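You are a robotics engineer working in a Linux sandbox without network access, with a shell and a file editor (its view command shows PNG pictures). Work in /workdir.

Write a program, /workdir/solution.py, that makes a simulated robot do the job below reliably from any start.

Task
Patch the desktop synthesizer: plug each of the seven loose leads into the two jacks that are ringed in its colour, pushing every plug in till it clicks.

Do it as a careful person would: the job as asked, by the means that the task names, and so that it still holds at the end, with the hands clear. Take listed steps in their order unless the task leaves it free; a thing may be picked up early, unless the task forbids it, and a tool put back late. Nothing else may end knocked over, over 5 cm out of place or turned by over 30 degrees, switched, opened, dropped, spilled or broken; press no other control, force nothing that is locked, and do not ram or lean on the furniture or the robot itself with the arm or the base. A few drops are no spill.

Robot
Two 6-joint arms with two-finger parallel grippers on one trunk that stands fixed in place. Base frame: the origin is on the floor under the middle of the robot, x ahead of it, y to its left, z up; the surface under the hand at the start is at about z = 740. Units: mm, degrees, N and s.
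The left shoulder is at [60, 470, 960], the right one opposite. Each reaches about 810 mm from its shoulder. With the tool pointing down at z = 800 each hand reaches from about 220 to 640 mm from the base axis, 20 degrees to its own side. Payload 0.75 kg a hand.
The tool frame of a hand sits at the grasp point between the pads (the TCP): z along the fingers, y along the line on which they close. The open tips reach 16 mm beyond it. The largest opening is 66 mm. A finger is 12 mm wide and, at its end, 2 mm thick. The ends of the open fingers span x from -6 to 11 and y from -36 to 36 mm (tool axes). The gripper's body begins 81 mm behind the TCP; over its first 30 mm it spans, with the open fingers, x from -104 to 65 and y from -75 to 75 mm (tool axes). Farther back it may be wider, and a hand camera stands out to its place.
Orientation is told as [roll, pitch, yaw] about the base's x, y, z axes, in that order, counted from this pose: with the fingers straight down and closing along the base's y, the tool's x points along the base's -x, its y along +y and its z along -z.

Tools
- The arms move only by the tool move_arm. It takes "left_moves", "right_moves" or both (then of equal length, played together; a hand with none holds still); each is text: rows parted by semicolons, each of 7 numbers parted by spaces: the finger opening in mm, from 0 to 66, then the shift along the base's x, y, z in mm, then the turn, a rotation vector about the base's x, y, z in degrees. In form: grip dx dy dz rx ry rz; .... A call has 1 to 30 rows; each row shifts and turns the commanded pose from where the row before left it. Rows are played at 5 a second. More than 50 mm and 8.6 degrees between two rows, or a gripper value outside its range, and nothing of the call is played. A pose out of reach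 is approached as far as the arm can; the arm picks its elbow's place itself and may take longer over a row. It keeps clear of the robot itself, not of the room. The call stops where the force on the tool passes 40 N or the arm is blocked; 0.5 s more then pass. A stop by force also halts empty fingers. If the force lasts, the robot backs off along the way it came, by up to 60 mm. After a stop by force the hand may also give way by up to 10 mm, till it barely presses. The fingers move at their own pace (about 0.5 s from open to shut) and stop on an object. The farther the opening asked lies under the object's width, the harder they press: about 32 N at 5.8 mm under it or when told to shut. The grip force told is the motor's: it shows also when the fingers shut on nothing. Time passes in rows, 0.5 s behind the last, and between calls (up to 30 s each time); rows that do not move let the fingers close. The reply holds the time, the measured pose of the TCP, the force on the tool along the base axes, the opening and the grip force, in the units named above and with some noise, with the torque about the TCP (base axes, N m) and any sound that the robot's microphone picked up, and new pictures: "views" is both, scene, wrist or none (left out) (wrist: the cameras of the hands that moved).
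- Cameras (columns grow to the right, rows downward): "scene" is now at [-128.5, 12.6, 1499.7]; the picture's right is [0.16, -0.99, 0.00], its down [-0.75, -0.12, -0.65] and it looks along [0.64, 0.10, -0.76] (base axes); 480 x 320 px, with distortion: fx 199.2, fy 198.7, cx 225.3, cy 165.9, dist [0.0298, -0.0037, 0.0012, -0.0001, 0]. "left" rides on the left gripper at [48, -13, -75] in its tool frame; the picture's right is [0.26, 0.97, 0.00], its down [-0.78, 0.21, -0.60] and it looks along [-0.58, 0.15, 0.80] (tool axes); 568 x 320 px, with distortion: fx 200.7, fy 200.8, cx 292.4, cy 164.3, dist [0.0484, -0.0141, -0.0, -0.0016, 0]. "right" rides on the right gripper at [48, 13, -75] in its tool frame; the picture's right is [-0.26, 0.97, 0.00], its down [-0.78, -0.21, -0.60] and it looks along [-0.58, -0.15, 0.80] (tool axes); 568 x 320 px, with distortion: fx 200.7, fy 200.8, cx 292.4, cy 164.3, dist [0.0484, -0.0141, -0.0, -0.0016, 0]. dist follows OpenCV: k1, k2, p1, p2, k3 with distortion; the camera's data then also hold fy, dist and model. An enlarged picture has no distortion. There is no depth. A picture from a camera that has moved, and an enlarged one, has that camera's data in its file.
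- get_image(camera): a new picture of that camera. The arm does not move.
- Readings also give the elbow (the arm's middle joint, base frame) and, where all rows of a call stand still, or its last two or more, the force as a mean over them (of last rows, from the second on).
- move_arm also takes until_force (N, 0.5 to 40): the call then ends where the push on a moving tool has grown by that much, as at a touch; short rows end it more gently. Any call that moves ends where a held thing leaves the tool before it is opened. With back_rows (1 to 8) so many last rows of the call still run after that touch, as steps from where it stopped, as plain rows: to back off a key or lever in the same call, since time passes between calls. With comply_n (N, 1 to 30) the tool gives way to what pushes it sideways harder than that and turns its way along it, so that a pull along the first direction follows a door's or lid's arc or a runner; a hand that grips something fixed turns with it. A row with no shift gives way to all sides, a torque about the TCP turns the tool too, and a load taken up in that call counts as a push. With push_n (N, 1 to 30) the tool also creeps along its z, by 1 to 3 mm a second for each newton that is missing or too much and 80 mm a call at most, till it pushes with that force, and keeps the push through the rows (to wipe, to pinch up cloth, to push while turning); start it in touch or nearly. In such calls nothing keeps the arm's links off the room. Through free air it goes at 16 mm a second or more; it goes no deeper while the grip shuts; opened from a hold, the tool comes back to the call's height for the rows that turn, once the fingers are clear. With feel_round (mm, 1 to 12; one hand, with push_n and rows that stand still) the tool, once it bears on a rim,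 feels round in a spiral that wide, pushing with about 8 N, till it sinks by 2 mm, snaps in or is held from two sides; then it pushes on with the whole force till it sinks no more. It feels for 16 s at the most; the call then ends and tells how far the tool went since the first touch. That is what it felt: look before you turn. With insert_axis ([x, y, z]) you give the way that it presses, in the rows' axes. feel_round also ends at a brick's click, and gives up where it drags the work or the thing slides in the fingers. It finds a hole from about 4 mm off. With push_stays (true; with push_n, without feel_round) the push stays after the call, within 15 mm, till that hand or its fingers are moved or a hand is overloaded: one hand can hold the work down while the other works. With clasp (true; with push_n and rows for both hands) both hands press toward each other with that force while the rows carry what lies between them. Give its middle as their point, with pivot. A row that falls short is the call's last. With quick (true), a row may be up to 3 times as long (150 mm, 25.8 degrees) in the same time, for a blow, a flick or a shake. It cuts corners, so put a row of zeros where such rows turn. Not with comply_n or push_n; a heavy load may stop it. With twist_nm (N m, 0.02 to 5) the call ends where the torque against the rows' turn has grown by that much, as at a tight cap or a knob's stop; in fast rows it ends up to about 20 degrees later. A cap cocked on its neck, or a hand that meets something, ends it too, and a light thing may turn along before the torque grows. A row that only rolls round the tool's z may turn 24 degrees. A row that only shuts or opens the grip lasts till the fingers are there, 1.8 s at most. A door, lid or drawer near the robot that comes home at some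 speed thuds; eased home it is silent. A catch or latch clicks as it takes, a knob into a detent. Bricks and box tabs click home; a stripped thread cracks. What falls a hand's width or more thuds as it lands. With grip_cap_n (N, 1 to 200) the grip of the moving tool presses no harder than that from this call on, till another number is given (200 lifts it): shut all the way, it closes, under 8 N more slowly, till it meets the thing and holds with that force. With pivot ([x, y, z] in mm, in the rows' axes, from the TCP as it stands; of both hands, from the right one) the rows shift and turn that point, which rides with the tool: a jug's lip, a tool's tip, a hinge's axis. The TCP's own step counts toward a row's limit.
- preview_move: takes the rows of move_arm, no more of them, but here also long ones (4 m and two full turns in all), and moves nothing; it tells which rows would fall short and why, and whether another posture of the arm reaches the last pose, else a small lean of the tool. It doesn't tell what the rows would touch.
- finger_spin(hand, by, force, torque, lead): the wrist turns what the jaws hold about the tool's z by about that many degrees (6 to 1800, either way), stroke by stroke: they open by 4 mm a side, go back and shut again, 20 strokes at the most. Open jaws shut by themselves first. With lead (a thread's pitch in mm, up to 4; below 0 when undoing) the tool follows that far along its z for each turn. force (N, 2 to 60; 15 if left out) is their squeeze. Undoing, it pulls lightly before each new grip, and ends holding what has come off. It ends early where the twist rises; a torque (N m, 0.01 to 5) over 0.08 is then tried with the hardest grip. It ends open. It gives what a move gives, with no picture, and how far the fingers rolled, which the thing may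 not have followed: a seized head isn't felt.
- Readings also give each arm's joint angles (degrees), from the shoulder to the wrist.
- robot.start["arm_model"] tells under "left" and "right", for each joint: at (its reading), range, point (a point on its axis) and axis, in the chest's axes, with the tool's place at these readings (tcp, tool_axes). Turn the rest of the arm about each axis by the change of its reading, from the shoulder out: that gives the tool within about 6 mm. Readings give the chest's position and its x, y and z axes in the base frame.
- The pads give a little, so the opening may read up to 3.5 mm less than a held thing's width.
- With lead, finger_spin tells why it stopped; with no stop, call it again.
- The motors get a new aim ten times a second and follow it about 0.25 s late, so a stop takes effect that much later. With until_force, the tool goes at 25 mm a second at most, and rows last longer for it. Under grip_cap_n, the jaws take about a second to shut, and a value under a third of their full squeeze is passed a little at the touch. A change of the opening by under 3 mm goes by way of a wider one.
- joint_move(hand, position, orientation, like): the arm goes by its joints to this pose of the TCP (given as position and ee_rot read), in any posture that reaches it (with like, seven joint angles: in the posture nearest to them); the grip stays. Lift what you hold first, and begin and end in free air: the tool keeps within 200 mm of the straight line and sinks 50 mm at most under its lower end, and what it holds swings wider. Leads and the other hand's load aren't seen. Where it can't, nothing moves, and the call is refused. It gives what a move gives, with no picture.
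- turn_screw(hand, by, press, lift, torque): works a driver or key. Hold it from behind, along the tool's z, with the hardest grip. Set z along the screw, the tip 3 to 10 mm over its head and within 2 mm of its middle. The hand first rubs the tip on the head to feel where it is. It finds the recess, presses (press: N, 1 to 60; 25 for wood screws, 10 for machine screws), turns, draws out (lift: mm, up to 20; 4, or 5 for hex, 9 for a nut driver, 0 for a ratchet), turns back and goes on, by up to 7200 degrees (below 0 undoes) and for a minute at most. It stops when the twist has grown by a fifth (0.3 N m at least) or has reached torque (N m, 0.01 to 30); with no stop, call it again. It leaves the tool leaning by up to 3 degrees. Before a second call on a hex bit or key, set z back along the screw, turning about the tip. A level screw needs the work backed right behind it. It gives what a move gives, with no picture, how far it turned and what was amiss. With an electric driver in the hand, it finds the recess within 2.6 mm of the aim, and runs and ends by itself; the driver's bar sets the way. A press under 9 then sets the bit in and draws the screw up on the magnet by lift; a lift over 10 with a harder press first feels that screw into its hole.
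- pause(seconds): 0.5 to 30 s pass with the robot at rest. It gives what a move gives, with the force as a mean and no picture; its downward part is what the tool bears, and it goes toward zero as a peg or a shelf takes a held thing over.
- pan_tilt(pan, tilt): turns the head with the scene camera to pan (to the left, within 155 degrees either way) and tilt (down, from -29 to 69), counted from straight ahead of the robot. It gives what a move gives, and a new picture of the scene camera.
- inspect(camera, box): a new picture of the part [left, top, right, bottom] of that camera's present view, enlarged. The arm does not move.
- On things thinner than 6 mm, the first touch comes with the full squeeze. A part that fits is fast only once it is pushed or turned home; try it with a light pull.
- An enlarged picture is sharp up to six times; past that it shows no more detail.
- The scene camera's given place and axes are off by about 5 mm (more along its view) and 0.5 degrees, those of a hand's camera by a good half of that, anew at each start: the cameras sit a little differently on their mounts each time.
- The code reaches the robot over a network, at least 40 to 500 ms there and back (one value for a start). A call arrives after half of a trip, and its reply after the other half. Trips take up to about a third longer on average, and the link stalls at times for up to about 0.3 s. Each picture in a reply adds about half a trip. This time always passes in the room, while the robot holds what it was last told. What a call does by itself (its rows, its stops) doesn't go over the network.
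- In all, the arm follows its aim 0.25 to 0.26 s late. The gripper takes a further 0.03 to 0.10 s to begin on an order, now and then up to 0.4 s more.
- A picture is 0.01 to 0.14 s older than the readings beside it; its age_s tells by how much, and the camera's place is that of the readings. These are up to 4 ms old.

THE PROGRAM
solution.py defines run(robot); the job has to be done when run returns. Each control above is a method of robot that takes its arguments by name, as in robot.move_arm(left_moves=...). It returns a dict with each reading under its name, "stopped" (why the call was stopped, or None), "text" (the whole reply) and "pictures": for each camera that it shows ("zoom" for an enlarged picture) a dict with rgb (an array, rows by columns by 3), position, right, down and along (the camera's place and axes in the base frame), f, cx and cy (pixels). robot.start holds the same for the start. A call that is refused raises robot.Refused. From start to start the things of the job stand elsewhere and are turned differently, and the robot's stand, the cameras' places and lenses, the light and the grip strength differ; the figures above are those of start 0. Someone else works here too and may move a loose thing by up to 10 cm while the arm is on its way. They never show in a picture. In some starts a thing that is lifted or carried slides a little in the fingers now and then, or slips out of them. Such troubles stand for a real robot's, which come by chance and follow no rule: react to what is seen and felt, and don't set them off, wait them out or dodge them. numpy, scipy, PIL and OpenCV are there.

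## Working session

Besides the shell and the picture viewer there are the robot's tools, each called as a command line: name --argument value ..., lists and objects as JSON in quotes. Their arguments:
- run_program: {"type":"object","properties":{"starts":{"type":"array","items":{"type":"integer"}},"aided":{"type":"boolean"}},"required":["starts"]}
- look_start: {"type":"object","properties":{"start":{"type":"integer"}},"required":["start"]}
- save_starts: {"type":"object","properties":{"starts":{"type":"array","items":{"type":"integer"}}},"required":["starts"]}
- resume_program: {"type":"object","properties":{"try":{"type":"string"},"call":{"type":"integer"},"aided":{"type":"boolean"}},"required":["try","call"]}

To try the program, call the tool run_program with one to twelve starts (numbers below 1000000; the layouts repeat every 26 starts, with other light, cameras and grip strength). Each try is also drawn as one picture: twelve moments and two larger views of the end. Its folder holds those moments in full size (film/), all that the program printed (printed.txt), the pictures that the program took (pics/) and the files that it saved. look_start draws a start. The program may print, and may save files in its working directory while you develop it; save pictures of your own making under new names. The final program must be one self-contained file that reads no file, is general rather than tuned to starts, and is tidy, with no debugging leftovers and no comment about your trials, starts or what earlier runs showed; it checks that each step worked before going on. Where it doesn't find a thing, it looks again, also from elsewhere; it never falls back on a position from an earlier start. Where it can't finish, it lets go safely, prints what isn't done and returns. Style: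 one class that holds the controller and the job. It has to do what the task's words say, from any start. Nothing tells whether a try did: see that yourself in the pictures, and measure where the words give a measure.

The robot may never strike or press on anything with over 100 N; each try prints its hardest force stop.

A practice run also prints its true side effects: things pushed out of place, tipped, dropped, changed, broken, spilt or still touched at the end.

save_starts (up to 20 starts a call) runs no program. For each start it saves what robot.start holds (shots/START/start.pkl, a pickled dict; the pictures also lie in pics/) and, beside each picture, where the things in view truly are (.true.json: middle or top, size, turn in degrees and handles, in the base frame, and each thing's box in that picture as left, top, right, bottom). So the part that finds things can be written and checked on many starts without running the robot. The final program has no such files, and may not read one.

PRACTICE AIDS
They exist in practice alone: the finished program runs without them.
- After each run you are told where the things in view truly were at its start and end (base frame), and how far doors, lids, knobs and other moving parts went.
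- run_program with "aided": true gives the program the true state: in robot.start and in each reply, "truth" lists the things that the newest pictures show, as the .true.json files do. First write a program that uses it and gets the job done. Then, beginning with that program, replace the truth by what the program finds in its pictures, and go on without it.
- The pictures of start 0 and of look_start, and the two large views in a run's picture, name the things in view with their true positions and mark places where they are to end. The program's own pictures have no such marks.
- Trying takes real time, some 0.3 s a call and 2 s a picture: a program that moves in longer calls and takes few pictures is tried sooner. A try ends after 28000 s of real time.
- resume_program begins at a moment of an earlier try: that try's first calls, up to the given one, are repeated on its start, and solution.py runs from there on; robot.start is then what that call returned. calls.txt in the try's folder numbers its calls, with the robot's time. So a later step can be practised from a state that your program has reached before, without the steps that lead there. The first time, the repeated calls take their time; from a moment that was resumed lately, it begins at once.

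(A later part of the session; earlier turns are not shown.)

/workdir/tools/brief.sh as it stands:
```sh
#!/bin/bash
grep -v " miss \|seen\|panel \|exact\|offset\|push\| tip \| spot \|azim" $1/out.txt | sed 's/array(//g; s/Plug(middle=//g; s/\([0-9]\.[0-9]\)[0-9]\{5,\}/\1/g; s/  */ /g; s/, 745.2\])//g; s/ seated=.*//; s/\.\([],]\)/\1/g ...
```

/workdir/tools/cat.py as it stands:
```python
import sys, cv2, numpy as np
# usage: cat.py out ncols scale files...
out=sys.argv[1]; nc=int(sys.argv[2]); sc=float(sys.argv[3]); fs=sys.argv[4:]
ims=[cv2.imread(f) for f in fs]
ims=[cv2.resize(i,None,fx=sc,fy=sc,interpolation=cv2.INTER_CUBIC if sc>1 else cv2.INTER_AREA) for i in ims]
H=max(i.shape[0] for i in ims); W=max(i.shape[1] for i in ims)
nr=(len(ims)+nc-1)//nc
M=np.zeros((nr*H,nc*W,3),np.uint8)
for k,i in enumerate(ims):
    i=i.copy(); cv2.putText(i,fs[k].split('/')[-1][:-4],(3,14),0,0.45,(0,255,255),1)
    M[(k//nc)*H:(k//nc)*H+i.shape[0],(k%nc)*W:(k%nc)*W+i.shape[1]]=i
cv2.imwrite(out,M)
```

```bash
cd /workdir; cp -r src tmp/src_v5; tools/brief.sh runs/028_start31 | grep -v "track\|EMPTY \[\]\|peek" | head -150
```

```text
 5 mount left [0. 0. 0]
 10 mount right [0. 0. 0]
 21 == blue t=9.1 real=24
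 24 PLAN 1.99 left (292,5)@100 [ 0. 180. 0. -12] jack 14 via (291,107)@87 [ 0. 180. 0. 0] | pick 0.4 reach 0.0 travel 0.0 lay 0.0 
 53 heard snap
 57 == blue t=56.6 real=130
 95 == blue t=77.6 real=166
 133 == blue t=98.7 real=198
 171 == blue t=119.9 real=232
 209 == orange t=140.8 real=269
 212 PLAN 0.75 left (415,280)@10 [ 40. 180. 0. 0] jack 12 | pick 0.1 trail 0.4 seat [0.2 0.3]
 233 heard snap
 237 == orange t=175.2 real=329
 275 PLAN 13.47 right (476,-186)@0 [-15. 0. -12. -12] jack None via (281,-93)@-93 [-15. 0. -12. 0] | pick 6.6 reach 0.0 travel 0.2
 281 == orange t=205.9 real=376
 319 PLAN 6.25 left (396,192)@50 [ 0. 180. 0. 12] jack 15 via (291,107)@87 [ 0. 180. 0. 0] | pick 2.8 reach 0.0 travel 0.1 lay 0.0
 351 heard snap
 355 == yellow t=273.3 real=513
 366 PLAN 10.71 left (320,87)@100 [-25. 0. -12. 24] jack None via (300,282)@87 [-25. 0. 0. 0] HANG | pick 6.3 reach 0.0 travel 0.9
yellow lead: the plug does not show clearly
 375 == yellow t=289.1 real=533
 385 PLAN 10.95 left (320,87)@100 [ 35. 180. -12. -24] jack 10 via (282,-68)@-93 [ 35. 180. 0. 0] HANG | pick 8.7 reach 0.1 travel
yellow lead: the plug does not show clearly
 394 == yellow t=304.0 real=554
 411 PLAN 9.7 left (314,86)@110 [-35. 0. -12. -12] jack None via (300,282)@87 [-35. 0. 0. 0] HANG | pick 5.5 reach 0.0 travel 0.1 
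yellow lead: the plug does not show clearly
 420 == yellow t=325.0 real=590
 430 PLAN 12.21 left (320,87)@100 [ 35. 180. -12. -24] jack 10 via (282,-68)@-93 [ 35. 180. 0. 0] HANG | pick 9.9 reach 0.1 travel
yellow lead: the plug does not show clearly
 439 == purple t=340.1 real=620
 442 PLAN 9.2 left (346,161)@10 [ 0. 180. -12. 0] jack 6 via (298,232)@87 [ 0. 180. 0. 0] HANG | pick 4.5 reach 0.0 travel 0.3 lay
 459 MATE 0 [55.5 33. -0.2] 13.0 cost 2.39
 480 MISS slide -1.81 at [-0.2 -1.2 0. ] next [0.7 1.3 0. ]
 490 MISS slide 0.09 at [ 2.3 -1.2 -0. ] next [0.4 2. 0. ]
 500 MISS slide 0.06 at [ 2.7 1.1 -0. ] next [-0.3 1.3 0. ]
 510 MISS slide -0.35 at [ 1.1 -1.2 0. ] next [-0.2 1.9 0. ]
 520 MISS slide -2.4 at [-2.2 3.1 0. ] next [ 2.2 -0.7 0. ]
 535 STOP  3 (left hand):  at 41 N (the readings
purple lead:  3 (left hand):  at 41 N (the readings are from after the stop); the commanded pose is now the measured one
 541 == purple t=459.9 real=1087
 543 PLAN 3.33 left (304,234)@90 [ 40. 180. 0. -12] jack 6 | pick 1.4 trail 0.9 seat [1.1 1.2]
 568 heard snap
 572 == purple t=497.3 real=1305
 574 PLAN 5.22 right (231,-1)@-130 [ 15. 180. -12. -12] jack 16 via (246,-139)@146 [ 15. 180. 0. 0] | pick 1.7 reach 0.0 travel 0.
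 604 heard snap
 608 == white t=543.0 real=1550
 632 PLAN 3.68 right (272,-395)@-170 [ 0. 180. 12. 0] jack 17 via (285,-241)@101 [ 0. 180. 0. 0] | pick 0.6 reach 0.0 travel 0.2 l
 663 heard snap
 667 == white t=608.6 real=1779
 669 PLAN 4.49 right (334,-278)@-120 [ 0. 180. 12. -24] jack 8 via (283,-266)@-94 [ 0. 180. 0. 0] | pick 1.4 reach 0.0 travel 0.1 
 705 JAM 9.91
 715 MISS slide -0.65 at [ 0.2 0.9 -0. ] next [-0. -1.5 0. ]
 725 MISS slide 2.08 at [-1.2 2. 0.1] next [ 0.8 -0.7 0. ]
 735 heard snap
 739 == red t=689.6 real=2166
 742 PLAN 7.28 right (313,-505)@-160 [0. 0. 0. 0] jack None via (313,-268)@-79 [0. 0. 0. 0] HANG | pick 0.3 reach 0.0 travel 0.0 l
 767 MATE 20 [ 47. -16.2 -0. ] -41.46 cost 3.74
 772 == red t=744.1 real=2622
 774 PLAN 2.25 right (312,-267)@-80 [ 40. 180. 0. 0] jack 0 | pick 0.2 trail 1.0 seat [1.1 1.3]
 795 heard snap
 797 STOP  2 (right hand):  at 40 N (the reading
 800 == red t=776.4 real=3007
 802 PLAN 7.74 left (228,-10)@135 [ 15. 180. 12. -12] jack 11 via (299,234)@86 [ 15. 180. 0. 0] | pick 4.9 reach 0.0 travel 0.0 la
 832 heard snap
 836 == green t=821.1 real=3229
 839 PLAN 6.76 right (398,-238)@-152 [-35. 0. 12. 0] jack None via (313,-268)@-79 [-35. 0. 12. 0] HANG | pick 0.4 reach 0.0 travel
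 857 MATE 0 [ 51.2 -20.2 -0.1] -31.44 cost 4.52
 862 == green t=862.9 real=3416
 864 PLAN 2.25 right (312,-274)@-80 [ 40. 180. 0. 0] jack 1 | pick 0.2 trail 1.0 seat [1.1 1.2]
 886 MISS slide 0.12 at [-0.1 2.2 -0. ] next [ 0.5 -1.3 0. ]
 896 heard snap
 900 == green t=906.2 real=3766
 938 PLAN 17.04 left (674,177)@81 [-35. 0. -12. 24] jack None via (298,209)@86 [-35. 0. 0. 0] | pick 10.1 reach 0.0 travel 0.1 lay
 944 == green t=938.2 real=3856
 982 PLAN 17.88 left (674,177)@81 [-35. 0. -12. 24] jack None via (298,209)@86 [-35. 0. 0. 0] | pick 11.0 reach 0.0 travel 0.1 lay
 988 == green t=969.8 real=3936
1026 PLAN 18.77 left (674,177)@81 [-35. 0. -12. 24] jack None via (298,209)@86 [-35. 0. 0. 0] | pick 11.8 reach 0.0 travel 0.1 lay
1032 == green t=1000.7 real=4017
1070 PLAN 19.71 left (674,177)@80 [-35. 0. -12. 24] jack None via (298,209)@86 [-35. 0. 0. 0] | pick 12.8 reach 0.0 travel 0.1 lay
1076 == pass t=1031.8 real=4100
1078 == blue t=1031.8 real=4102
1116 == blue t=1053.0 real=4163
1154 == blue t=1074.4 real=4225
1192 == blue t=1095.7 real=4287
1230 == yellow t=1117.0 real=4360
1240 PLAN 10.34 left (319,88)@100 [-25. 0. -12. 24] jack None via (298,209)@86 [-25. 0. 0. 0] HANG | pick 5.3 reach 0.1 travel 1.1
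1246 == yellow t=1130.6 real=4399
1256 PLAN 10.98 left (319,88)@100 [ 35. 180. -12. -24] jack 10 via (281,-65)@-94 [ 35. 180. 0. 0] HANG | pick 8.2 reach 0.1 travel
1262 == yellow t=1142.3 real=4434
1279 PLAN 9.63 left (314,85)@102 [ 25. 180. -12. -24] jack 10 via (281,-65)@-94 [ 25. 180. 0. 0] HANG | pick 6.6 reach 0.0 travel 
1285 == yellow t=1159.5 real=4488
1295 PLAN 11.34 left (319,88)@100 [-25. 0. -12. 24] jack None via (299,234)@86 [-25. 0. 0. 0] HANG | pick 6.1 reach 0.0 travel 1.0
1301 == green t=1172.7 real=4528
1339 PLAN 17.12 left (674,178)@81 [-35. 0. -12. 24] jack None via (298,209)@86 [-35. 0. 0. 0] | pick 10.2 reach 0.0 travel 0.1 lay
1345 == green t=1203.5 real=4626
1383 PLAN 18.0 left (674,178)@80 [-35. 0. -12. 24] jack None via (298,209)@86 [-35. 0. 0. 0] | pick 11.1 reach 0.0 travel 0.1 lay 
1389 == green t=1235.8 real=4731
1427 PLAN 18.57 left (674,177)@82 [-35. 0. -12. 24] jack None via (298,209)@86 [-35. 0. 0. 0] | pick 11.6 reach 0.0 travel 0.1 lay
1433 == green t=1268.6 real=4840
1471 PLAN 19.55 left (674,177)@81 [-35. 0. -12. 24] jack None via (298,209)@86 [-35. 0. 0. 0] | pick 12.6 reach 0.0 travel 0.1 lay
1477 == pass t=1301.1 real=4941
1479 == end t=1301.1 real=4944
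Not fully plugged in: blue, yellow, green
```

```bash
cd /workdir && tools/brief.sh runs/028_start45 | grep -v "track\|EMPTY \[\]\|peek\|==" | head -120
```

```text
 5 mount left [0. 0. 0]
 10 mount right [-2. 0.5 -0.3]
 34 PLAN 26.79 right (246,-16)@100 [ 0. 0. 12. -12] jack None via (236,-396)@-139 [ 0. 0. -12. 0] HANG | pick 2.4 reach 0.0 travel
 53 TEXT time: 65.3 | left_position: [360.0, 468.6, 1036.5] | left_ee_rot: [-0.2, -9.2, 0.2] | left_ft_force: [0.5, -0.1, -0.2] | 
 55 TEXT time: 67.6 | left_position: [360.0, 468.6, 1036.5] | left_ee_rot: [-0.2, -9.2, 0.2] | left_ft_force: [1.3, 0.4, -0.4] | l
 57 TEXT time: 70.0 | left_position: [360.0, 468.6, 1036.6] | left_ee_rot: [-0.2, -9.3, 0.2] | left_ft_force: [1.2, 0.8, 0.2] | le
 58 TEXT time: 71.0 | left_position: [360.0, 468.6, 1036.6] | left_ee_rot: [-0.2, -9.3, 0.2] | left_ft_force: [-0.8, 1.2, 0.2] | l
 59 TEXT time: 72.0 | left_position: [360.0, 468.6, 1036.6] | left_ee_rot: [-0.2, -9.3, 0.2] | left_ft_force: [0.5, 0.4, -0.6] | l
 70 PLAN 20.96 right (418,-280)@0 [ 40. 180. 12. 24] jack 14 via (271,153)@86 [ 40. 180. 12. 0] HANG | pick 8.4 reach 0.0 travel 0
 78 STOP  4 (right hand):  at 44 N (the reading
 87 MATE 0 [68.6 -7.8 -0.7] -26.34 cost 13.09
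 95 MATE 20 [74.5 -5. -0.7] -16.34 cost 11.06
 103 MATE 40 [ 70.1 -15.3 -0.7] -6.34 cost 31.12
 121 heard snap
 128 PLAN 38.86 left (273,-104)@-130 [ 0. 180. 12. -12] jack 3 via (248,29)@-109 [ 0. 180. -12. 0] | pick 29.4 reach 0.0 travel 0.
blue lead: the plug does not show clearly
 176 PLAN 13.16 left (251,-12)@30 [ 0. 180. 0. -24] jack 3 via (249,29)@-109 [ 0. 180. -12. 0] | pick 1.1 reach 0.0 travel 1.7 lay
 206 heard snap
 214 PLAN 12.36 left (399,297)@10 [ 40. 180. 0. 0] jack 12 | pick 0.0 trail 12.0 seat [0.3 0.4]
 235 heard snap
 242 PLAN 15.34 left (390,149)@100 [ 25. 180. 0. -24] jack 15 via (250,27)@-109 [ 25. 180. -12. 0] | pick 5.2 reach 0.0 travel 0.6
 272 heard snap
 280 PLAN 0.32 left (436,128)@10 [ 40. 180. 0. 0] jack 10 | pick 0.0 trail 0.0 seat [0.2 0.3]
 301 heard snap
 316 PLAN 8.37 left (438,161)@50 [ 35. 180. -12. -24] jack 13 | pick 1.2 trail 0.0 seat [6.7 7.1]
 339 heard snap
 347 PLAN 23.74 right (326,172)@0 [40. 0. 12. 24] jack None via (273,150)@86 [40. 0. 12. 0] HANG | pick 6.3 reach 0.0 travel 0.6 l
 349 TEXT time: 496.7 | left_position: [360.4, 468.9, 1034.1] | left_ee_rot: [-0.1, -8.9, 0.3] | left_ft_force: [4.8, -0.4, 0.6] |
 355 PLAN 24.62 right (327,172)@0 [40. 0. 12. 24] jack None via (273,150)@86 [40. 0. 12. 0] HANG | pick 7.2 reach 0.0 travel 0.6 l
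 357 TEXT time: 511.4 | left_position: [359.4, 469.6, 1033.9] | left_ee_rot: [-0.1, -8.8, 0.3] | left_ft_force: [2.5, -1.5, 0.1] |
 370 PLAN 29.03 left (315,161)@0 [25. 0. 0. 0] jack None via (318,148)@71 [ 25. 0. -12. 0] HANG | pick 5.7 reach 0.8 travel 0.1 la
 419 PLAN 5.77 right (315,139)@60 [ 35. 180. 0. 0] jack 6 | pick 3.5 trail 1.0 seat [1. 1.2]
 441 heard snap
 548 PLAN 18.42 right (282,-330)@120 [ 40. 180. -12. -24] jack 17 | pick 17.2 trail 1.0 seat [0.2 0.4]
 557 STOP  2 (right hand):  at 47 N (the reading
 570 heard snap
 577 PLAN 13.47 right (314,-293)@-180 [ 0. 180. 0. 0] jack 8 via (246,-273)@116 [ 0. 180. 12. 0] | pick 5.3 reach 0.0 travel 0.1 l
 590 STOP  2 (right hand):  at 48 N (the reading
 611 MISS slide 3.0 at [2.2 7.7 1.8] next [-1.3 -0.1 0. ]
 621 heard snap
 629 PLAN 179.7 right (319,-613)@-160 [15. 0. 12. 24] jack None via (273,151)@86 [ 15. 0. -12. 0] HANG | pick 51.6 reach 0.0 trave
 670 PLAN 3.97 left (283,160)@80 [ 35. 180. 12. 0] jack 0 | pick 2.2 trail 0.6 seat [1. 1.1]
 691 heard snap
 698 PLAN 23.1 left (274,-15)@-87 [ 35. 180. -12. 12] jack 11 | pick 21.4 trail 0.0 seat [1.3 1.7]
 706 TEXT time: 1003.5 | left_position: [281.4, -15.9, 771.2] | left_ee_rot: [14.7, 35.4, 110.5] | left_ft_force: [-14.1, 22.4, 25
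 711 PLAN 27.7 left (276,-15)@-90 [ 0. 180. 0. 0] jack 11 via (250,27)@-109 [ 0. 180. -12. 0] | pick 19.7 reach 0.0 travel 0.0 lay
 741 heard snap
 757 PLAN 95.54 right (368,-344)@-180 [25. 0. 12. 12] jack None via (318,147)@71 [ 25. 0. -12. 0] HANG | pick 76.9 reach 0.0 trave
 799 PLAN 2.09 right (324,167)@70 [ 40. 180. 0. -12] jack 1 | pick 0.5 trail 0.7 seat [1. 1.1]
 824 heard snap
 831 PLAN 44.29 left (284,-49)@-90 [ 0. 0. 12. 0] jack None via (239,77)@-124 [ 0. 0. -12. 0] | pick 34.9 reach 0.0 travel 0.1 lay
 849 PLAN 8.67 left (237,83)@-150 [ 35. 180. 0. 24] jack 5 | pick 7.2 trail 0.0 seat [1.1 1.5]
 871 heard snap
Not fully plugged in: purple
```

```bash
cd /workdir && ls runs/028_start31/s0*.jpg | xargs -n1 basename | tr '\n' ' '; python3 tools/cat.py tmp/a.png 2 1 runs/028_start31/s0023.jpg runs/028_start31/s0059.jpg runs/028_start31/s0239.jpg runs/028_start31/s0357.jpg runs/028_start31/s0441.jpg runs/028_start31/s0574.jpg runs/028_start31/s0802.jpg runs/028_start31/s0902.jpg; awk '$1<=60' runs/028_start31/out.txt | cut -c1-220 | grep "seen\|panel \[\|PLAN"
```

```text
s0023.jpg s0059.jpg s0073.jpg s0080.jpg s0087.jpg s0094.jpg s0097.jpg s0111.jpg s0118.jpg s0125.jpg s0132.jpg s0135.jpg s0149.jpg s0156.jpg s0163.jpg s0170.jpg s0173.jpg s0187.jpg s0194.jpg s0201.jpg s0208.jpg s0211.jpg s0239.jpg s0253.jpg s0260.jpg s0267.jpg s0274.jpg s0283.jpg s0297.jpg s0304.jpg s0311.jpg s0318.jpg s0357.jpg s0377.jpg s0396.jpg s0410.jpg s0422.jpg s0441.jpg s0459.jpg s0543.jpg s0574.jpg s0610.jpg s0617.jpg s0624.jpg s0631.jpg s0669.jpg s0741.jpg s0759.jpg s0767.jpg s0774.jpg s0802.jpg s0838.jpg s0857.jpg s0864.jpg s0902.jpg s0916.jpg s0923.jpg s0930.jpg s0937.jpg s0946.jpg s0960.jpg s0967.jpg s0974.jpg s0981.jpg s0990.jpg   13 panel [388. -24. 783.] -3.0 {0: 'red', 1: 'green',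 3: 'blue', 5: 'green', 6: 'purple', 8: 'white', 10: 'yellow', 11: 'red', 12: 'orange', 13: 'yellow', 14: 'blue', 15: 'orange', 16: 'purple', 17: 'white'}
  21   seen red [(1.0, array([ 299., -467.,  745.]), -160), (1.0, array([ 313., -505.,  745.]), -160)]
  21   seen orange [(0.99, array([415., 280., 745.]), 10), (0.99, array([421., 236., 745.]), 10)]
  21   seen yellow [(1.0, array([480., 324., 745.]), 10), (0.98, array([486., 284., 745.]), 10)]
  21   seen green [(0.91, array([ 397., -238.,  745.]), -151), (0.91, array([ 415., -274.,  745.]), -152), (0.46, array([674., 178., 745.]), 80), (0.39, array([599.,  50., 745.]), 170), (0.35, array([674., 150., 745.]), 
  21   seen blue [(0.94, array([292.,   4., 745.]), 100), (0.84, array([253.,  -4., 745.]), 100)]
  21   seen purple [(1.0, array([339., 205., 745.]), 10), (0.98, array([345., 165., 745.]), 10)]
  21   seen white [(1.0, array([ 275., -358.,  745.]), -170), (0.96, array([ 277., -396.,  745.]), -170), (0.33, array([ 680., -225.,  745.]), -92), (0.33, array([ 604., -702.,  745.]), -80)]
  24   seen blue [(0.96, array([292.,   5., 745.]), 100), (0.88, array([253.,  -5., 745.]), 100)]
  24  PLAN 1.99 left (292,5)@100 [  0. 180.   0. -12.] jack 14 via (291,107)@87 [  0. 180.   0.   0.]  | pick 0.4 reach 0.0 travel 0.0 lay 0.0 turn 0.2 bare 0.1 move 0.5 pass 2.0 seat 0.3
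  59   seen blue [(0.33, array([350., -53., 745.]), 170)]
```

View /workdir/tmp/a.png

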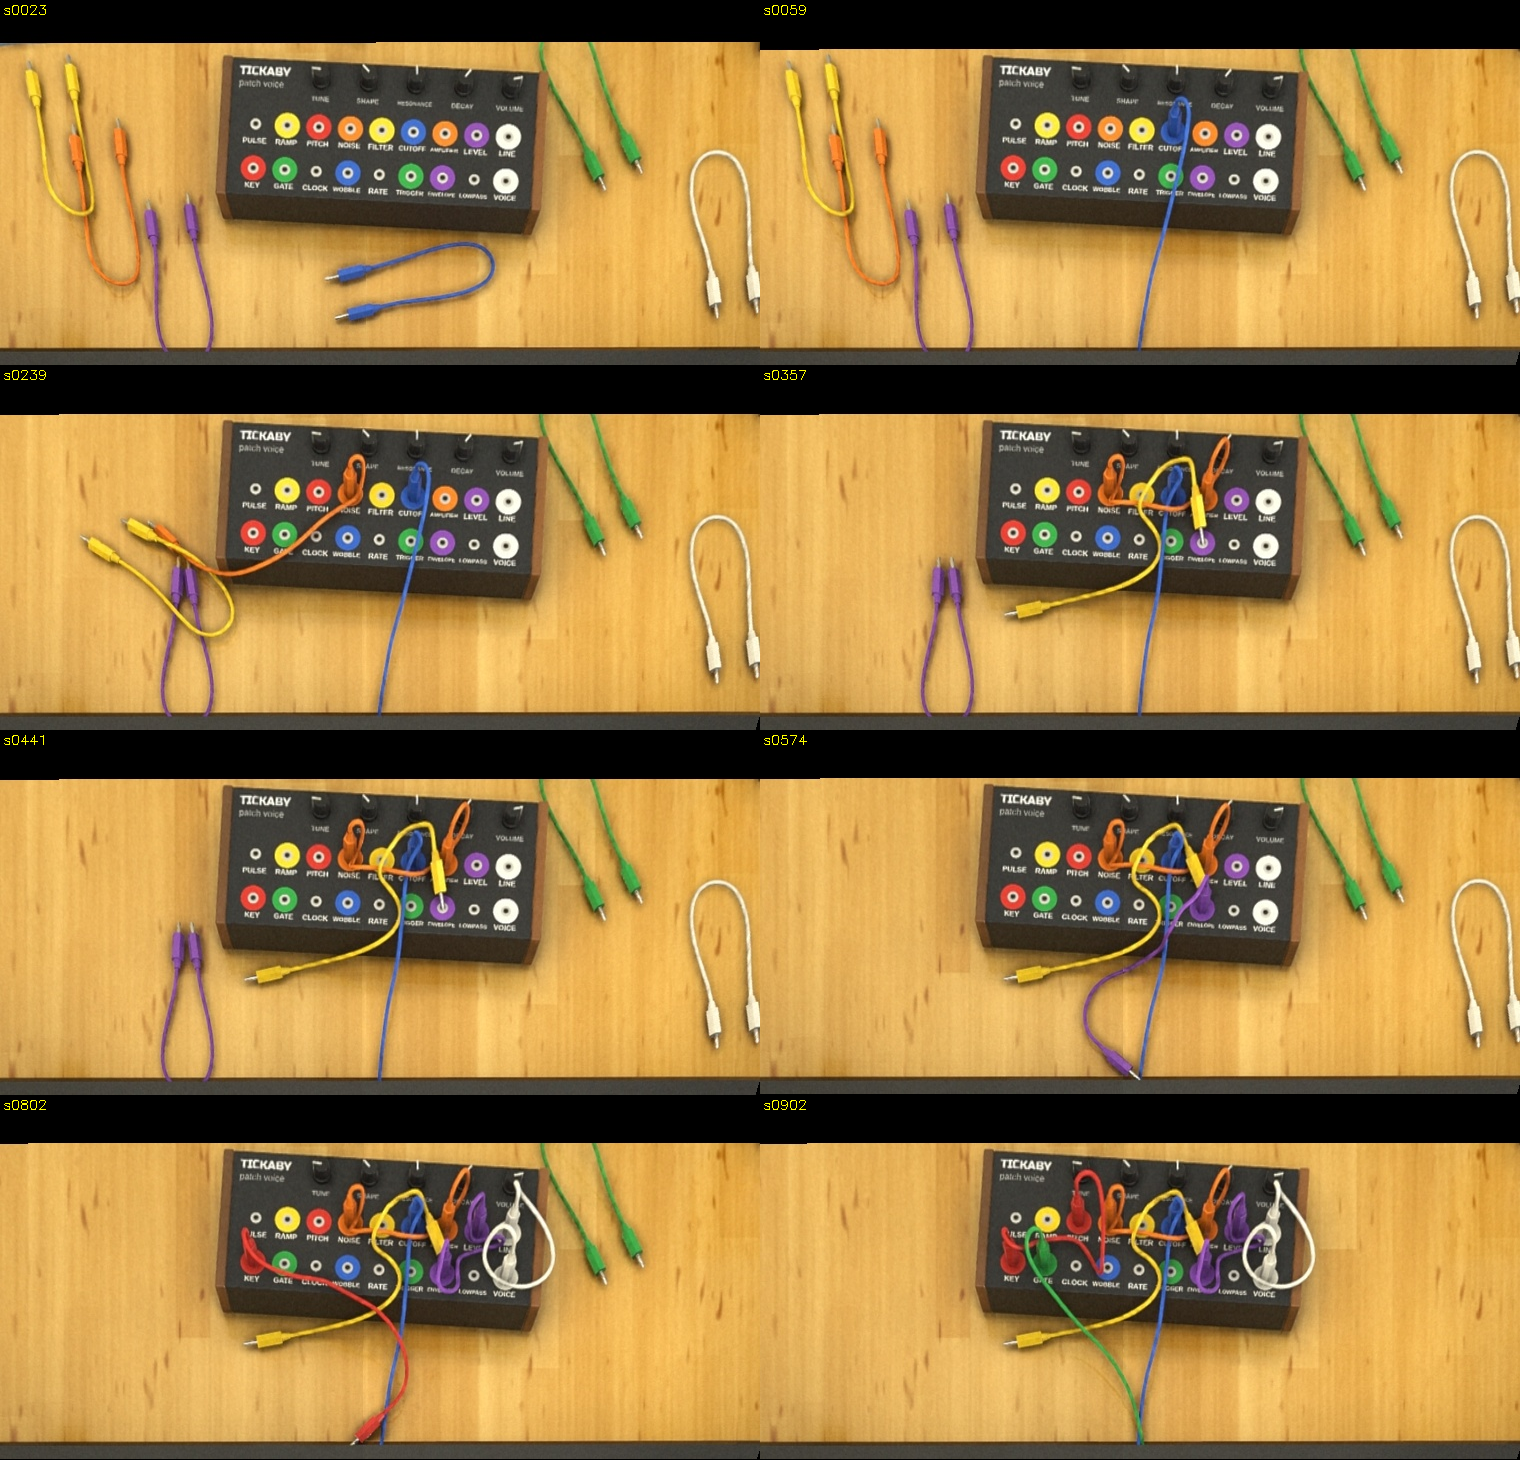

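```bash
cd /workdir; wc -l src/*.py; cat src/a_math.py src/b_kin.py
```

```text
  164 src/a_math.py
  151 src/b_kin.py
  322 src/c_see.py
  786 src/d_job.py
   52 src/z_dev.py
 1475 total
import collections
import contextlib
import itertools

import cv2
import numpy as np
from scipy.optimize import least_squares
from scipy.spatial.transform import Rotation

# The robot.
HANDS = ('left', 'right')
SHOULDER = {'left': np.array([60., 470., 960.]), 'right': np.array([60., -470., 960.])}
JOINT_SIGNS = {'left': np.array([-1, 1, 1, -1, 1, -1]), 'right': np.ones(6)}
TOOL_DOWN = np.diag([-1., 1., -1.])
UPPER_ARM, UPPER_ARM_ANGLE = np.hypot(300, 59.55), np.degrees(np.arctan2(59.55, 300))
FOREARM, HAND_LENGTH = 300., 199.7
FRICTION = np.array([0.33, 0.56, 0.42, 0.04, 0.08, 0.2])  # degrees that a moving joint trails its command
TRIM = np.array([0.6, 0.8, 0.8, 3., 1., 3.])  # and by how much that may vary
STIFFNESS = np.array([75., 255., 215., 16., 70., 10.])  # N m per radian
STAND_FRONT, STAND_TOP = 195., 835.
TABLE = 740.
AHEAD, UP = np.eye(3)[::2]
WORKSPACE = np.array([[200., -730.], [690., 590.]])

# The synthesizer, about the middle of its jacks: x toward the knobs, y to the left.
PANEL_HEIGHT = 43.
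JACKS = np.array([[-21. + 42 * row, 120. - 30 * col, 0.] for row in (0, 1) for col in range(9)])
RING = 12.
HUES = {'red': 2, 'orange': 25, 'yellow': 50, 'green': 128, 'blue': 222, 'purple': 278}
LEADS = (*HUES, 'white')
BOUNCE_HUE = 4.  # light thrown back by the wood shifts warm colours this far toward red

# A plug, along its axis from the middle of its body.
TIP, FRONT, GRIP, REAR, TAIL = 26., 12., -6., -13., -21.
PLUG_RADIUS, PIN_RADIUS, TIP_RADIUS = 5.2, 1.6, 0.8
HEXAGON = np.array([(0, 6 * np.cos(a), 6 * np.sin(a)) for a in np.radians(np.arange(0, 360, 60))])
# Its outline: place along the axis, radius, share of the radius to the side, and which end (0 for the flanks).
OUTLINE = np.array([(along, radius, side, 0) for side in (-1, 1) for along, radius in
                    [(a, 5.75) for a in np.linspace(-11, 10, 8)] + [(-16, 3.5), (-18, 3.2), (-20, 2.9), (-24, 1.8)]]
                   + [(FRONT, 5.6, side, 1) for side in np.linspace(-0.7, 0.7, 8)]
                   + [(REAR, 5.6, side, -1) for side in (-0.9, -0.8, 0.8, 0.9)])
HANG_HEIGHT = TABLE + 455  # with one plug held this high, the other hangs well clear of the table
HANG_SPAN, LAID_SPAN = 325., 300.  # how far the hand draws a hanging lead out, and how far apart its plugs then lie
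SLACK = 215.  # a lying plug this near to its mate's jack is not dragged

# Ways to take a lying plug: tilt toward its pin, roll of the hand, lean about its axis, and skew that shutting takes out.
# The first two tilts, with the first roll, are fit for plugging in.
GRASPS = np.stack(np.meshgrid((40., 35., 25., 15., 0., -15., -25., -35.), (180., 0.), (0., -12., 12.),
                              (0., -12., 12., -24., 24.), indexing='ij'), -1)
AZIMUTHS = np.arange(-100, 101, 5.)  # of the fingers over the panel
PUSHES = ((7, 0), (11, 0), (15, 0), (20, 0), (20, 5), (20, -5), (26, 0), (30, 0))  # force, and angle to rock a plug that jams

Plug = collections.namedtuple('Plug', 'middle yaw')
Plan = collections.namedtuple('Plan', 'cost hand plug grasp jack place laying hang', defaults=(None,) * 7)


class Trouble(Exception):
    """A step has not worked."""


def turn(axis, degrees):
    """Rotation matrices about the x (0), y (1) or z (2) axis."""
    a = np.radians(degrees)
    R = np.zeros(np.shape(a) + (3, 3))
    i, j = (axis + 1) % 3, (axis + 2) % 3
    R[..., axis, axis] = 1
    R[..., i, i] = R[..., j, j] = np.cos(a)
    R[..., j, i] = np.sin(a)
    R[..., i, j] = -np.sin(a)
    return R


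def rotvec(R):
    return np.degrees(Rotation.from_matrix(R).as_rotvec())


def rotmat(vector):
    return Rotation.from_rotvec(np.radians(vector)).as_matrix()


def wrap(degrees):
    return (np.asarray(degrees) + 180) % 360 - 180


def norm(v):
    return np.linalg.norm(v, axis=-1)


def heading(degrees):
    return turn(2, degrees)[..., 0]


def bearing(v):
    return np.degrees(np.arctan2(v[..., 1], v[..., 0]))


def ramp(x, low, high):
    return np.clip((x - low) / (high - low), 0, 1)


def excess(x, limit, scale):
    return (np.maximum(x - limit, 0) / scale) ** 2


def least(costs):
    return np.unravel_index(costs.argmin(), costs.shape)


def circle(radius, count):
    return radius * heading(np.arange(count) * 360 / count)


def camera_axes(picture):
    u, _, v = np.linalg.svd(np.array([picture['right'], picture['down'], picture['along']], float).T)
    return u @ v


def pixels(picture, Q):
    """Pixel coordinates of points given in the camera's frame."""
    depth = np.maximum(Q[..., 2], 1)
    x, y = Q[..., 0] / depth, Q[..., 1] / depth
    if 'dist' in picture:
        k1, k2, p1, p2, k3 = picture['dist']
        r = np.minimum(x * x + y * y, 3.2)
        g = 1 + r * (k1 + r * (k2 + r * k3))
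        x, y = x * g + 2 * p1 * x * y + p2 * (r + 2 * x * x), y * g + p1 * (r + 2 * y * y) + 2 * p2 * x * y
    return np.stack([picture['cx'] + picture['f'] * x, picture['cy'] + picture.get('fy', picture['f']) * y], -1)


def project(picture, P):
    return pixels(picture, (P - picture['position']) @ camera_axes(picture))


def in_view(picture, uv):
    return ((uv >= 0) & (uv <= np.array(picture['rgb'].shape[1::-1]) - 1)).all(-1)


def sample(image, uv):
    """Bilinear values of an image at pixel coordinates; zero outside."""
    flat = uv.reshape(-1, uv.shape[-2], 2).astype(np.float32)
    return cv2.remap(image, flat, None, cv2.INTER_LINEAR).reshape(uv.shape[:-1] + image.shape[2:])


def plan_grid(low, high, step, z):
    """Points of a level plane, rows along x and columns along y."""
    X, Y = np.meshgrid(np.arange(low[0], high[0], step), np.arange(low[1], high[1], step), indexing='ij')
    return np.stack([X, Y, np.full_like(X, z)], -1)


def plan_view(pictures, P):
    """What the pictures show at these points; later pictures cover earlier ones."""
    view = np.zeros(P.shape, np.float32)
    for picture in pictures:
        uv = project(picture, P)
        seen = in_view(picture, uv)
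        view[seen] = sample(picture['rgb'], uv)[seen]
    return view


def overhead(pictures, centre, half):
    """A picture as from straight above, made of what the pictures show in the level plane round a centre."""
    P = plan_grid(centre - half, centre + half, 0.5, centre[2])
    return {'rgb': plan_view(pictures, P), 'position': P[0, 0] + 1000 * UP, 'f': 2000., 'cx': 0., 'cy': 0.,
            'right': (0, 1, 0), 'down': (1, 0, 0), 'along': (0, 0, -1)}


def forward(hand, q):
    """Tool position and axes for joint angles (waist, shoulder, elbow, forearm roll, pitch, roll)."""
    R = turn(2, q[..., 0])
    p = SHOULDER[hand] + (R @ turn(1, q[..., 1] + UPPER_ARM_ANGLE))[..., 2] * UPPER_ARM
    R = R @ turn(1, q[..., 1] + q[..., 2])
    p = p + R[..., 2] * FOREARM
    R = R @ wrist_axes(q[..., 3:])
    return p + R[..., 2] * HAND_LENGTH, R


def wrist_axes(wrist):
    return turn(2, wrist[..., 0]) @ turn(1, wrist[..., 1]) @ turn(2, wrist[..., 2])


def arm_angles(hand, position, point, elbow):
    """Waist, shoulder and elbow that bring a point of the forearm's frame nearest to a position, within the elbow's range."""
    w = position - SHOULDER[hand]
    radius = np.sqrt(np.maximum(norm(w[..., :2]) ** 2 - point[..., 1] ** 2, 1))
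    length = np.hypot(point[..., 0], point[..., 2])
    bend = np.arccos(np.clip((radius ** 2 + w[..., 2] ** 2 - UPPER_ARM ** 2 - length ** 2) / (2 * UPPER_ARM * length), -1, 1))
    offset = np.arctan2(point[..., 0], point[..., 2]) - np.radians(UPPER_ARM_ANGLE)
    bend = np.clip(bend - offset, *np.radians(elbow)) + offset
    lean = np.arctan2(radius, w[..., 2]) - np.arctan2(length * np.sin(bend), UPPER_ARM + length * np.cos(bend))
    return np.stack([bearing(w) - np.degrees(np.arctan2(point[..., 1], radius)), np.degrees(lean) - UPPER_ARM_ANGLE,
                     np.degrees(bend - offset)], -1)


def inverse(hand, p, R):
    """Joint angles for a tool pose, with the elbow up and a positive wrist pitch."""
    arm = arm_angles(hand, p - R[..., 2] * HAND_LENGTH, UP * FOREARM, (0., 180.))
    M = np.swapaxes(turn(2, arm[..., 0]) @ turn(1, arm[..., 1] + arm[..., 2]), -1, -2) @ R
    wrist = [bearing(M[..., 2]), np.degrees(np.arccos(np.clip(M[..., 2, 2], -1, 1))),
             np.degrees(np.arctan2(M[..., 2, 1], -M[..., 2, 0]))]
    return np.concatenate([arm, np.stack(wrist, -1)], -1)


def steer(hand, point, position, wrist):
    """Joint angles that bring a point of the tool as near to a position as they can with the wrist's angles given."""
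    offset = UP * FOREARM + (wrist_axes(wrist) @ (UP * HAND_LENGTH + point)[..., None])[..., 0]
    return np.concatenate([arm_angles(hand, position, offset, (24., 158.)), wrist], -1)


def sag(q):
    """What has to be added to joint angles so that the soft joints come to rest there."""
    forearm = turn(1, q[1] + q[2])
    moment = np.cross(UP, (forearm @ wrist_axes(q[3:]))[:, 2])
    upper, lower = np.sin(np.radians(q[1] + UPPER_ARM_ANGLE)), forearm[0, 2]
    return -np.array([0, 0.25 * upper + 0.85 * lower + 0.27 * moment[1], 0.66 * lower,
                      moment @ forearm[:, 2], 0.32 * moment @ (forearm @ turn(2, q[3]))[:, 1], 0])


def strain(q):
    """Cost of a posture: it rises toward the joints' ends and the straight wrist, and is infinite past them."""
    parts = np.stack([ramp(q[..., 1], 60, 68.5), ramp(q[..., 2], 55, 34), ramp(q[..., 2], 150, 165),
                      ramp(abs(q[..., 3]), 145, 165), ramp(q[..., 4], 27, 13), ramp(q[..., 4], 100, 118),
                      ramp(abs(q[..., 5]), 150, 166)])
    return np.where(parts.max(0) < 1, (parts ** 2).sum(0), np.inf)


def tool_axes(azimuth, tilt, roll, lean=0.):
    """Fingers tilted from straight down toward the azimuth; at roll 0 the hand camera is underneath."""
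    return turn(2, azimuth) @ turn(0, lean) @ turn(1, 180 - np.asarray(tilt)) @ turn(2, roll)


def grip_point(R):
    """Where a lying plug's axis crosses the pads when the fingertips touch the table with these axes."""
    rise = R[..., 2, 0]
    return np.stack([3.6 - 3.3 * rise, 0 * rise, 11 + 1.3 * abs(rise)], -1)


def holding(tilt, roll):
    """A plug's axes and middle in tool axes, once it is picked up with this tilt and roll."""
    R = tool_axes(0., tilt, roll)
    return np.swapaxes(R, -1, -2), grip_point(R) - GRIP * R[..., 0, :]


def lying(yaw, lean=0.):
    return turn(2, yaw) @ turn(0, lean)


def standing(azimuth):
    """Axes of a plug with its pin down and the fingers pointing toward the azimuth."""
    return turn(2, azimuth + 180) @ turn(1, 90.)


def tool_pose(held, middle, axes):
    """The tool's pose that gives a held plug this middle and these axes."""
    R = axes @ np.swapaxes(held[0], -1, -2)
    return middle - (R @ held[1][..., None])[..., 0], R


def grasp_pose(plug, grasp):
    """The tool's pose with the open fingers round a lying plug; for many of both, the plugs run along the first axis."""
    tilt, roll, lean, skew = np.moveaxis(grasp, -1, 0)
    yaw = np.reshape(plug.yaw, np.shape(plug.yaw) + (1,) * tilt.ndim)
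    middle = plug.middle.reshape(yaw.shape + (3,)) + GRIP * (heading(yaw) - heading(yaw + skew))
    return tool_pose(holding(tilt, roll), middle, lying(yaw + skew, lean))


def finger_points(gap):
    """Corners of both fingers' cross-sections from the tip back, in tool axes."""
    sections = (((-1.3, 8.5), 1.2, 16), ((-4.6, 10.5), 6, 6), ((-8, 12.5), 11.3, -5), ((-14, 17), 14, -16),
                ((-21, 22), 18, -28), ((-28, 28), 22, -42), ((-18, 18), 22, -70))
    return np.array([[(x, side * (gap / 2 + y), z) for xs, thickness, z in sections for x in xs for y in (0, thickness)]
                     for side in (-1, 1)])


def hand_points(gap):
    """Points on the outline of the fingers, the gripper, its cameras and the wrist, in tool axes."""
    bar = [(x, y, z) for x in (-16, 16) for z in (-76, -100) for y in range(-75, 76, 25)]
    body = [(x, y, z) for y in (-21, 0, 21) for x, z in ((-104, -95), (-106, -112), (-82, -102), (-60, -108), (-80, -135),
                                                          (48, -72), (65, -81), (60, -100), (-30, -150), (30, -150))]
    corners = finger_points(gap).reshape(2, -1, 2, 2, 3)
    return np.vstack([corners.reshape(-1, 3), (corners[:, 1:] + corners[:, :-1]).mean(3).reshape(-1, 3) / 2, bar, body])


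def pose_cost(hand, p, R, gap, boxes):
    """Cost of tool poses: the posture's strain and the hand's nearness to the table and to boxes (axes, origin, low, high)."""
    cost = strain(inverse(hand, p, R))
    reached = np.isfinite(cost)
    points = hand_points(gap)
    P = p[reached][:, None] + points @ np.swapaxes(R[reached], -1, -2)
    room = np.where(points[:, 2] < -20, P[..., 2] - TABLE, np.inf)
    for axes, origin, low, high in boxes:
        Q = (P - origin) @ axes
        outside = np.maximum(low - Q, Q - high)
        room = np.minimum(room, norm(np.maximum(outside, 0)) + np.minimum(outside.max(-1), 0))
    margin = 2 + 0.06 * norm(points - [4, 0, 16])
    cost[reached] += (np.maximum(10 - (room - margin).min(-1), 0) / 7) ** 3
    return cost


def paced(hand, path, speed, ease):
    """Rows along a dense joint path, at most speed mm apart, that gather and lose speed over about ease rows."""
    p, R = forward(hand, path)
    steps = np.max([norm(np.diff(p, axis=0)) / speed, norm(rotvec(R[1:] @ np.swapaxes(R[:-1], 1, 2))) / 8,
                    abs(np.diff(path, axis=0)).max(1) / 11], 0)
    done = np.r_[0, np.cumsum(steps + 1e-9)]
    k = np.arange(int(np.ceil(done[-1] + 0.65 * ease)))
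    share = np.minimum(np.minimum(k + 1, 0.5 + 0.75 * k[::-1]) / ease, 1)
    marks = np.cumsum(share) / share.sum() * done[-1]
    return np.stack([np.interp(marks, done, joint) for joint in path.T], -1)


def likeliest_hole(misses):
    """Where to aim next, from the place where a hole is thought to be, after a tip has come down beside it at these places."""
    P = plan_grid((-5, -5), (5.1, 5.1), 0.5, 0.)
    chance = np.exp(-norm(P) ** 2 / 8) * np.prod([ramp(norm((P - miss)[..., :2]), 0.8, 2.2) + 0.02 for miss in misses], 0)
    return P[least(-cv2.GaussianBlur(chance, (0, 0), 2))]
```

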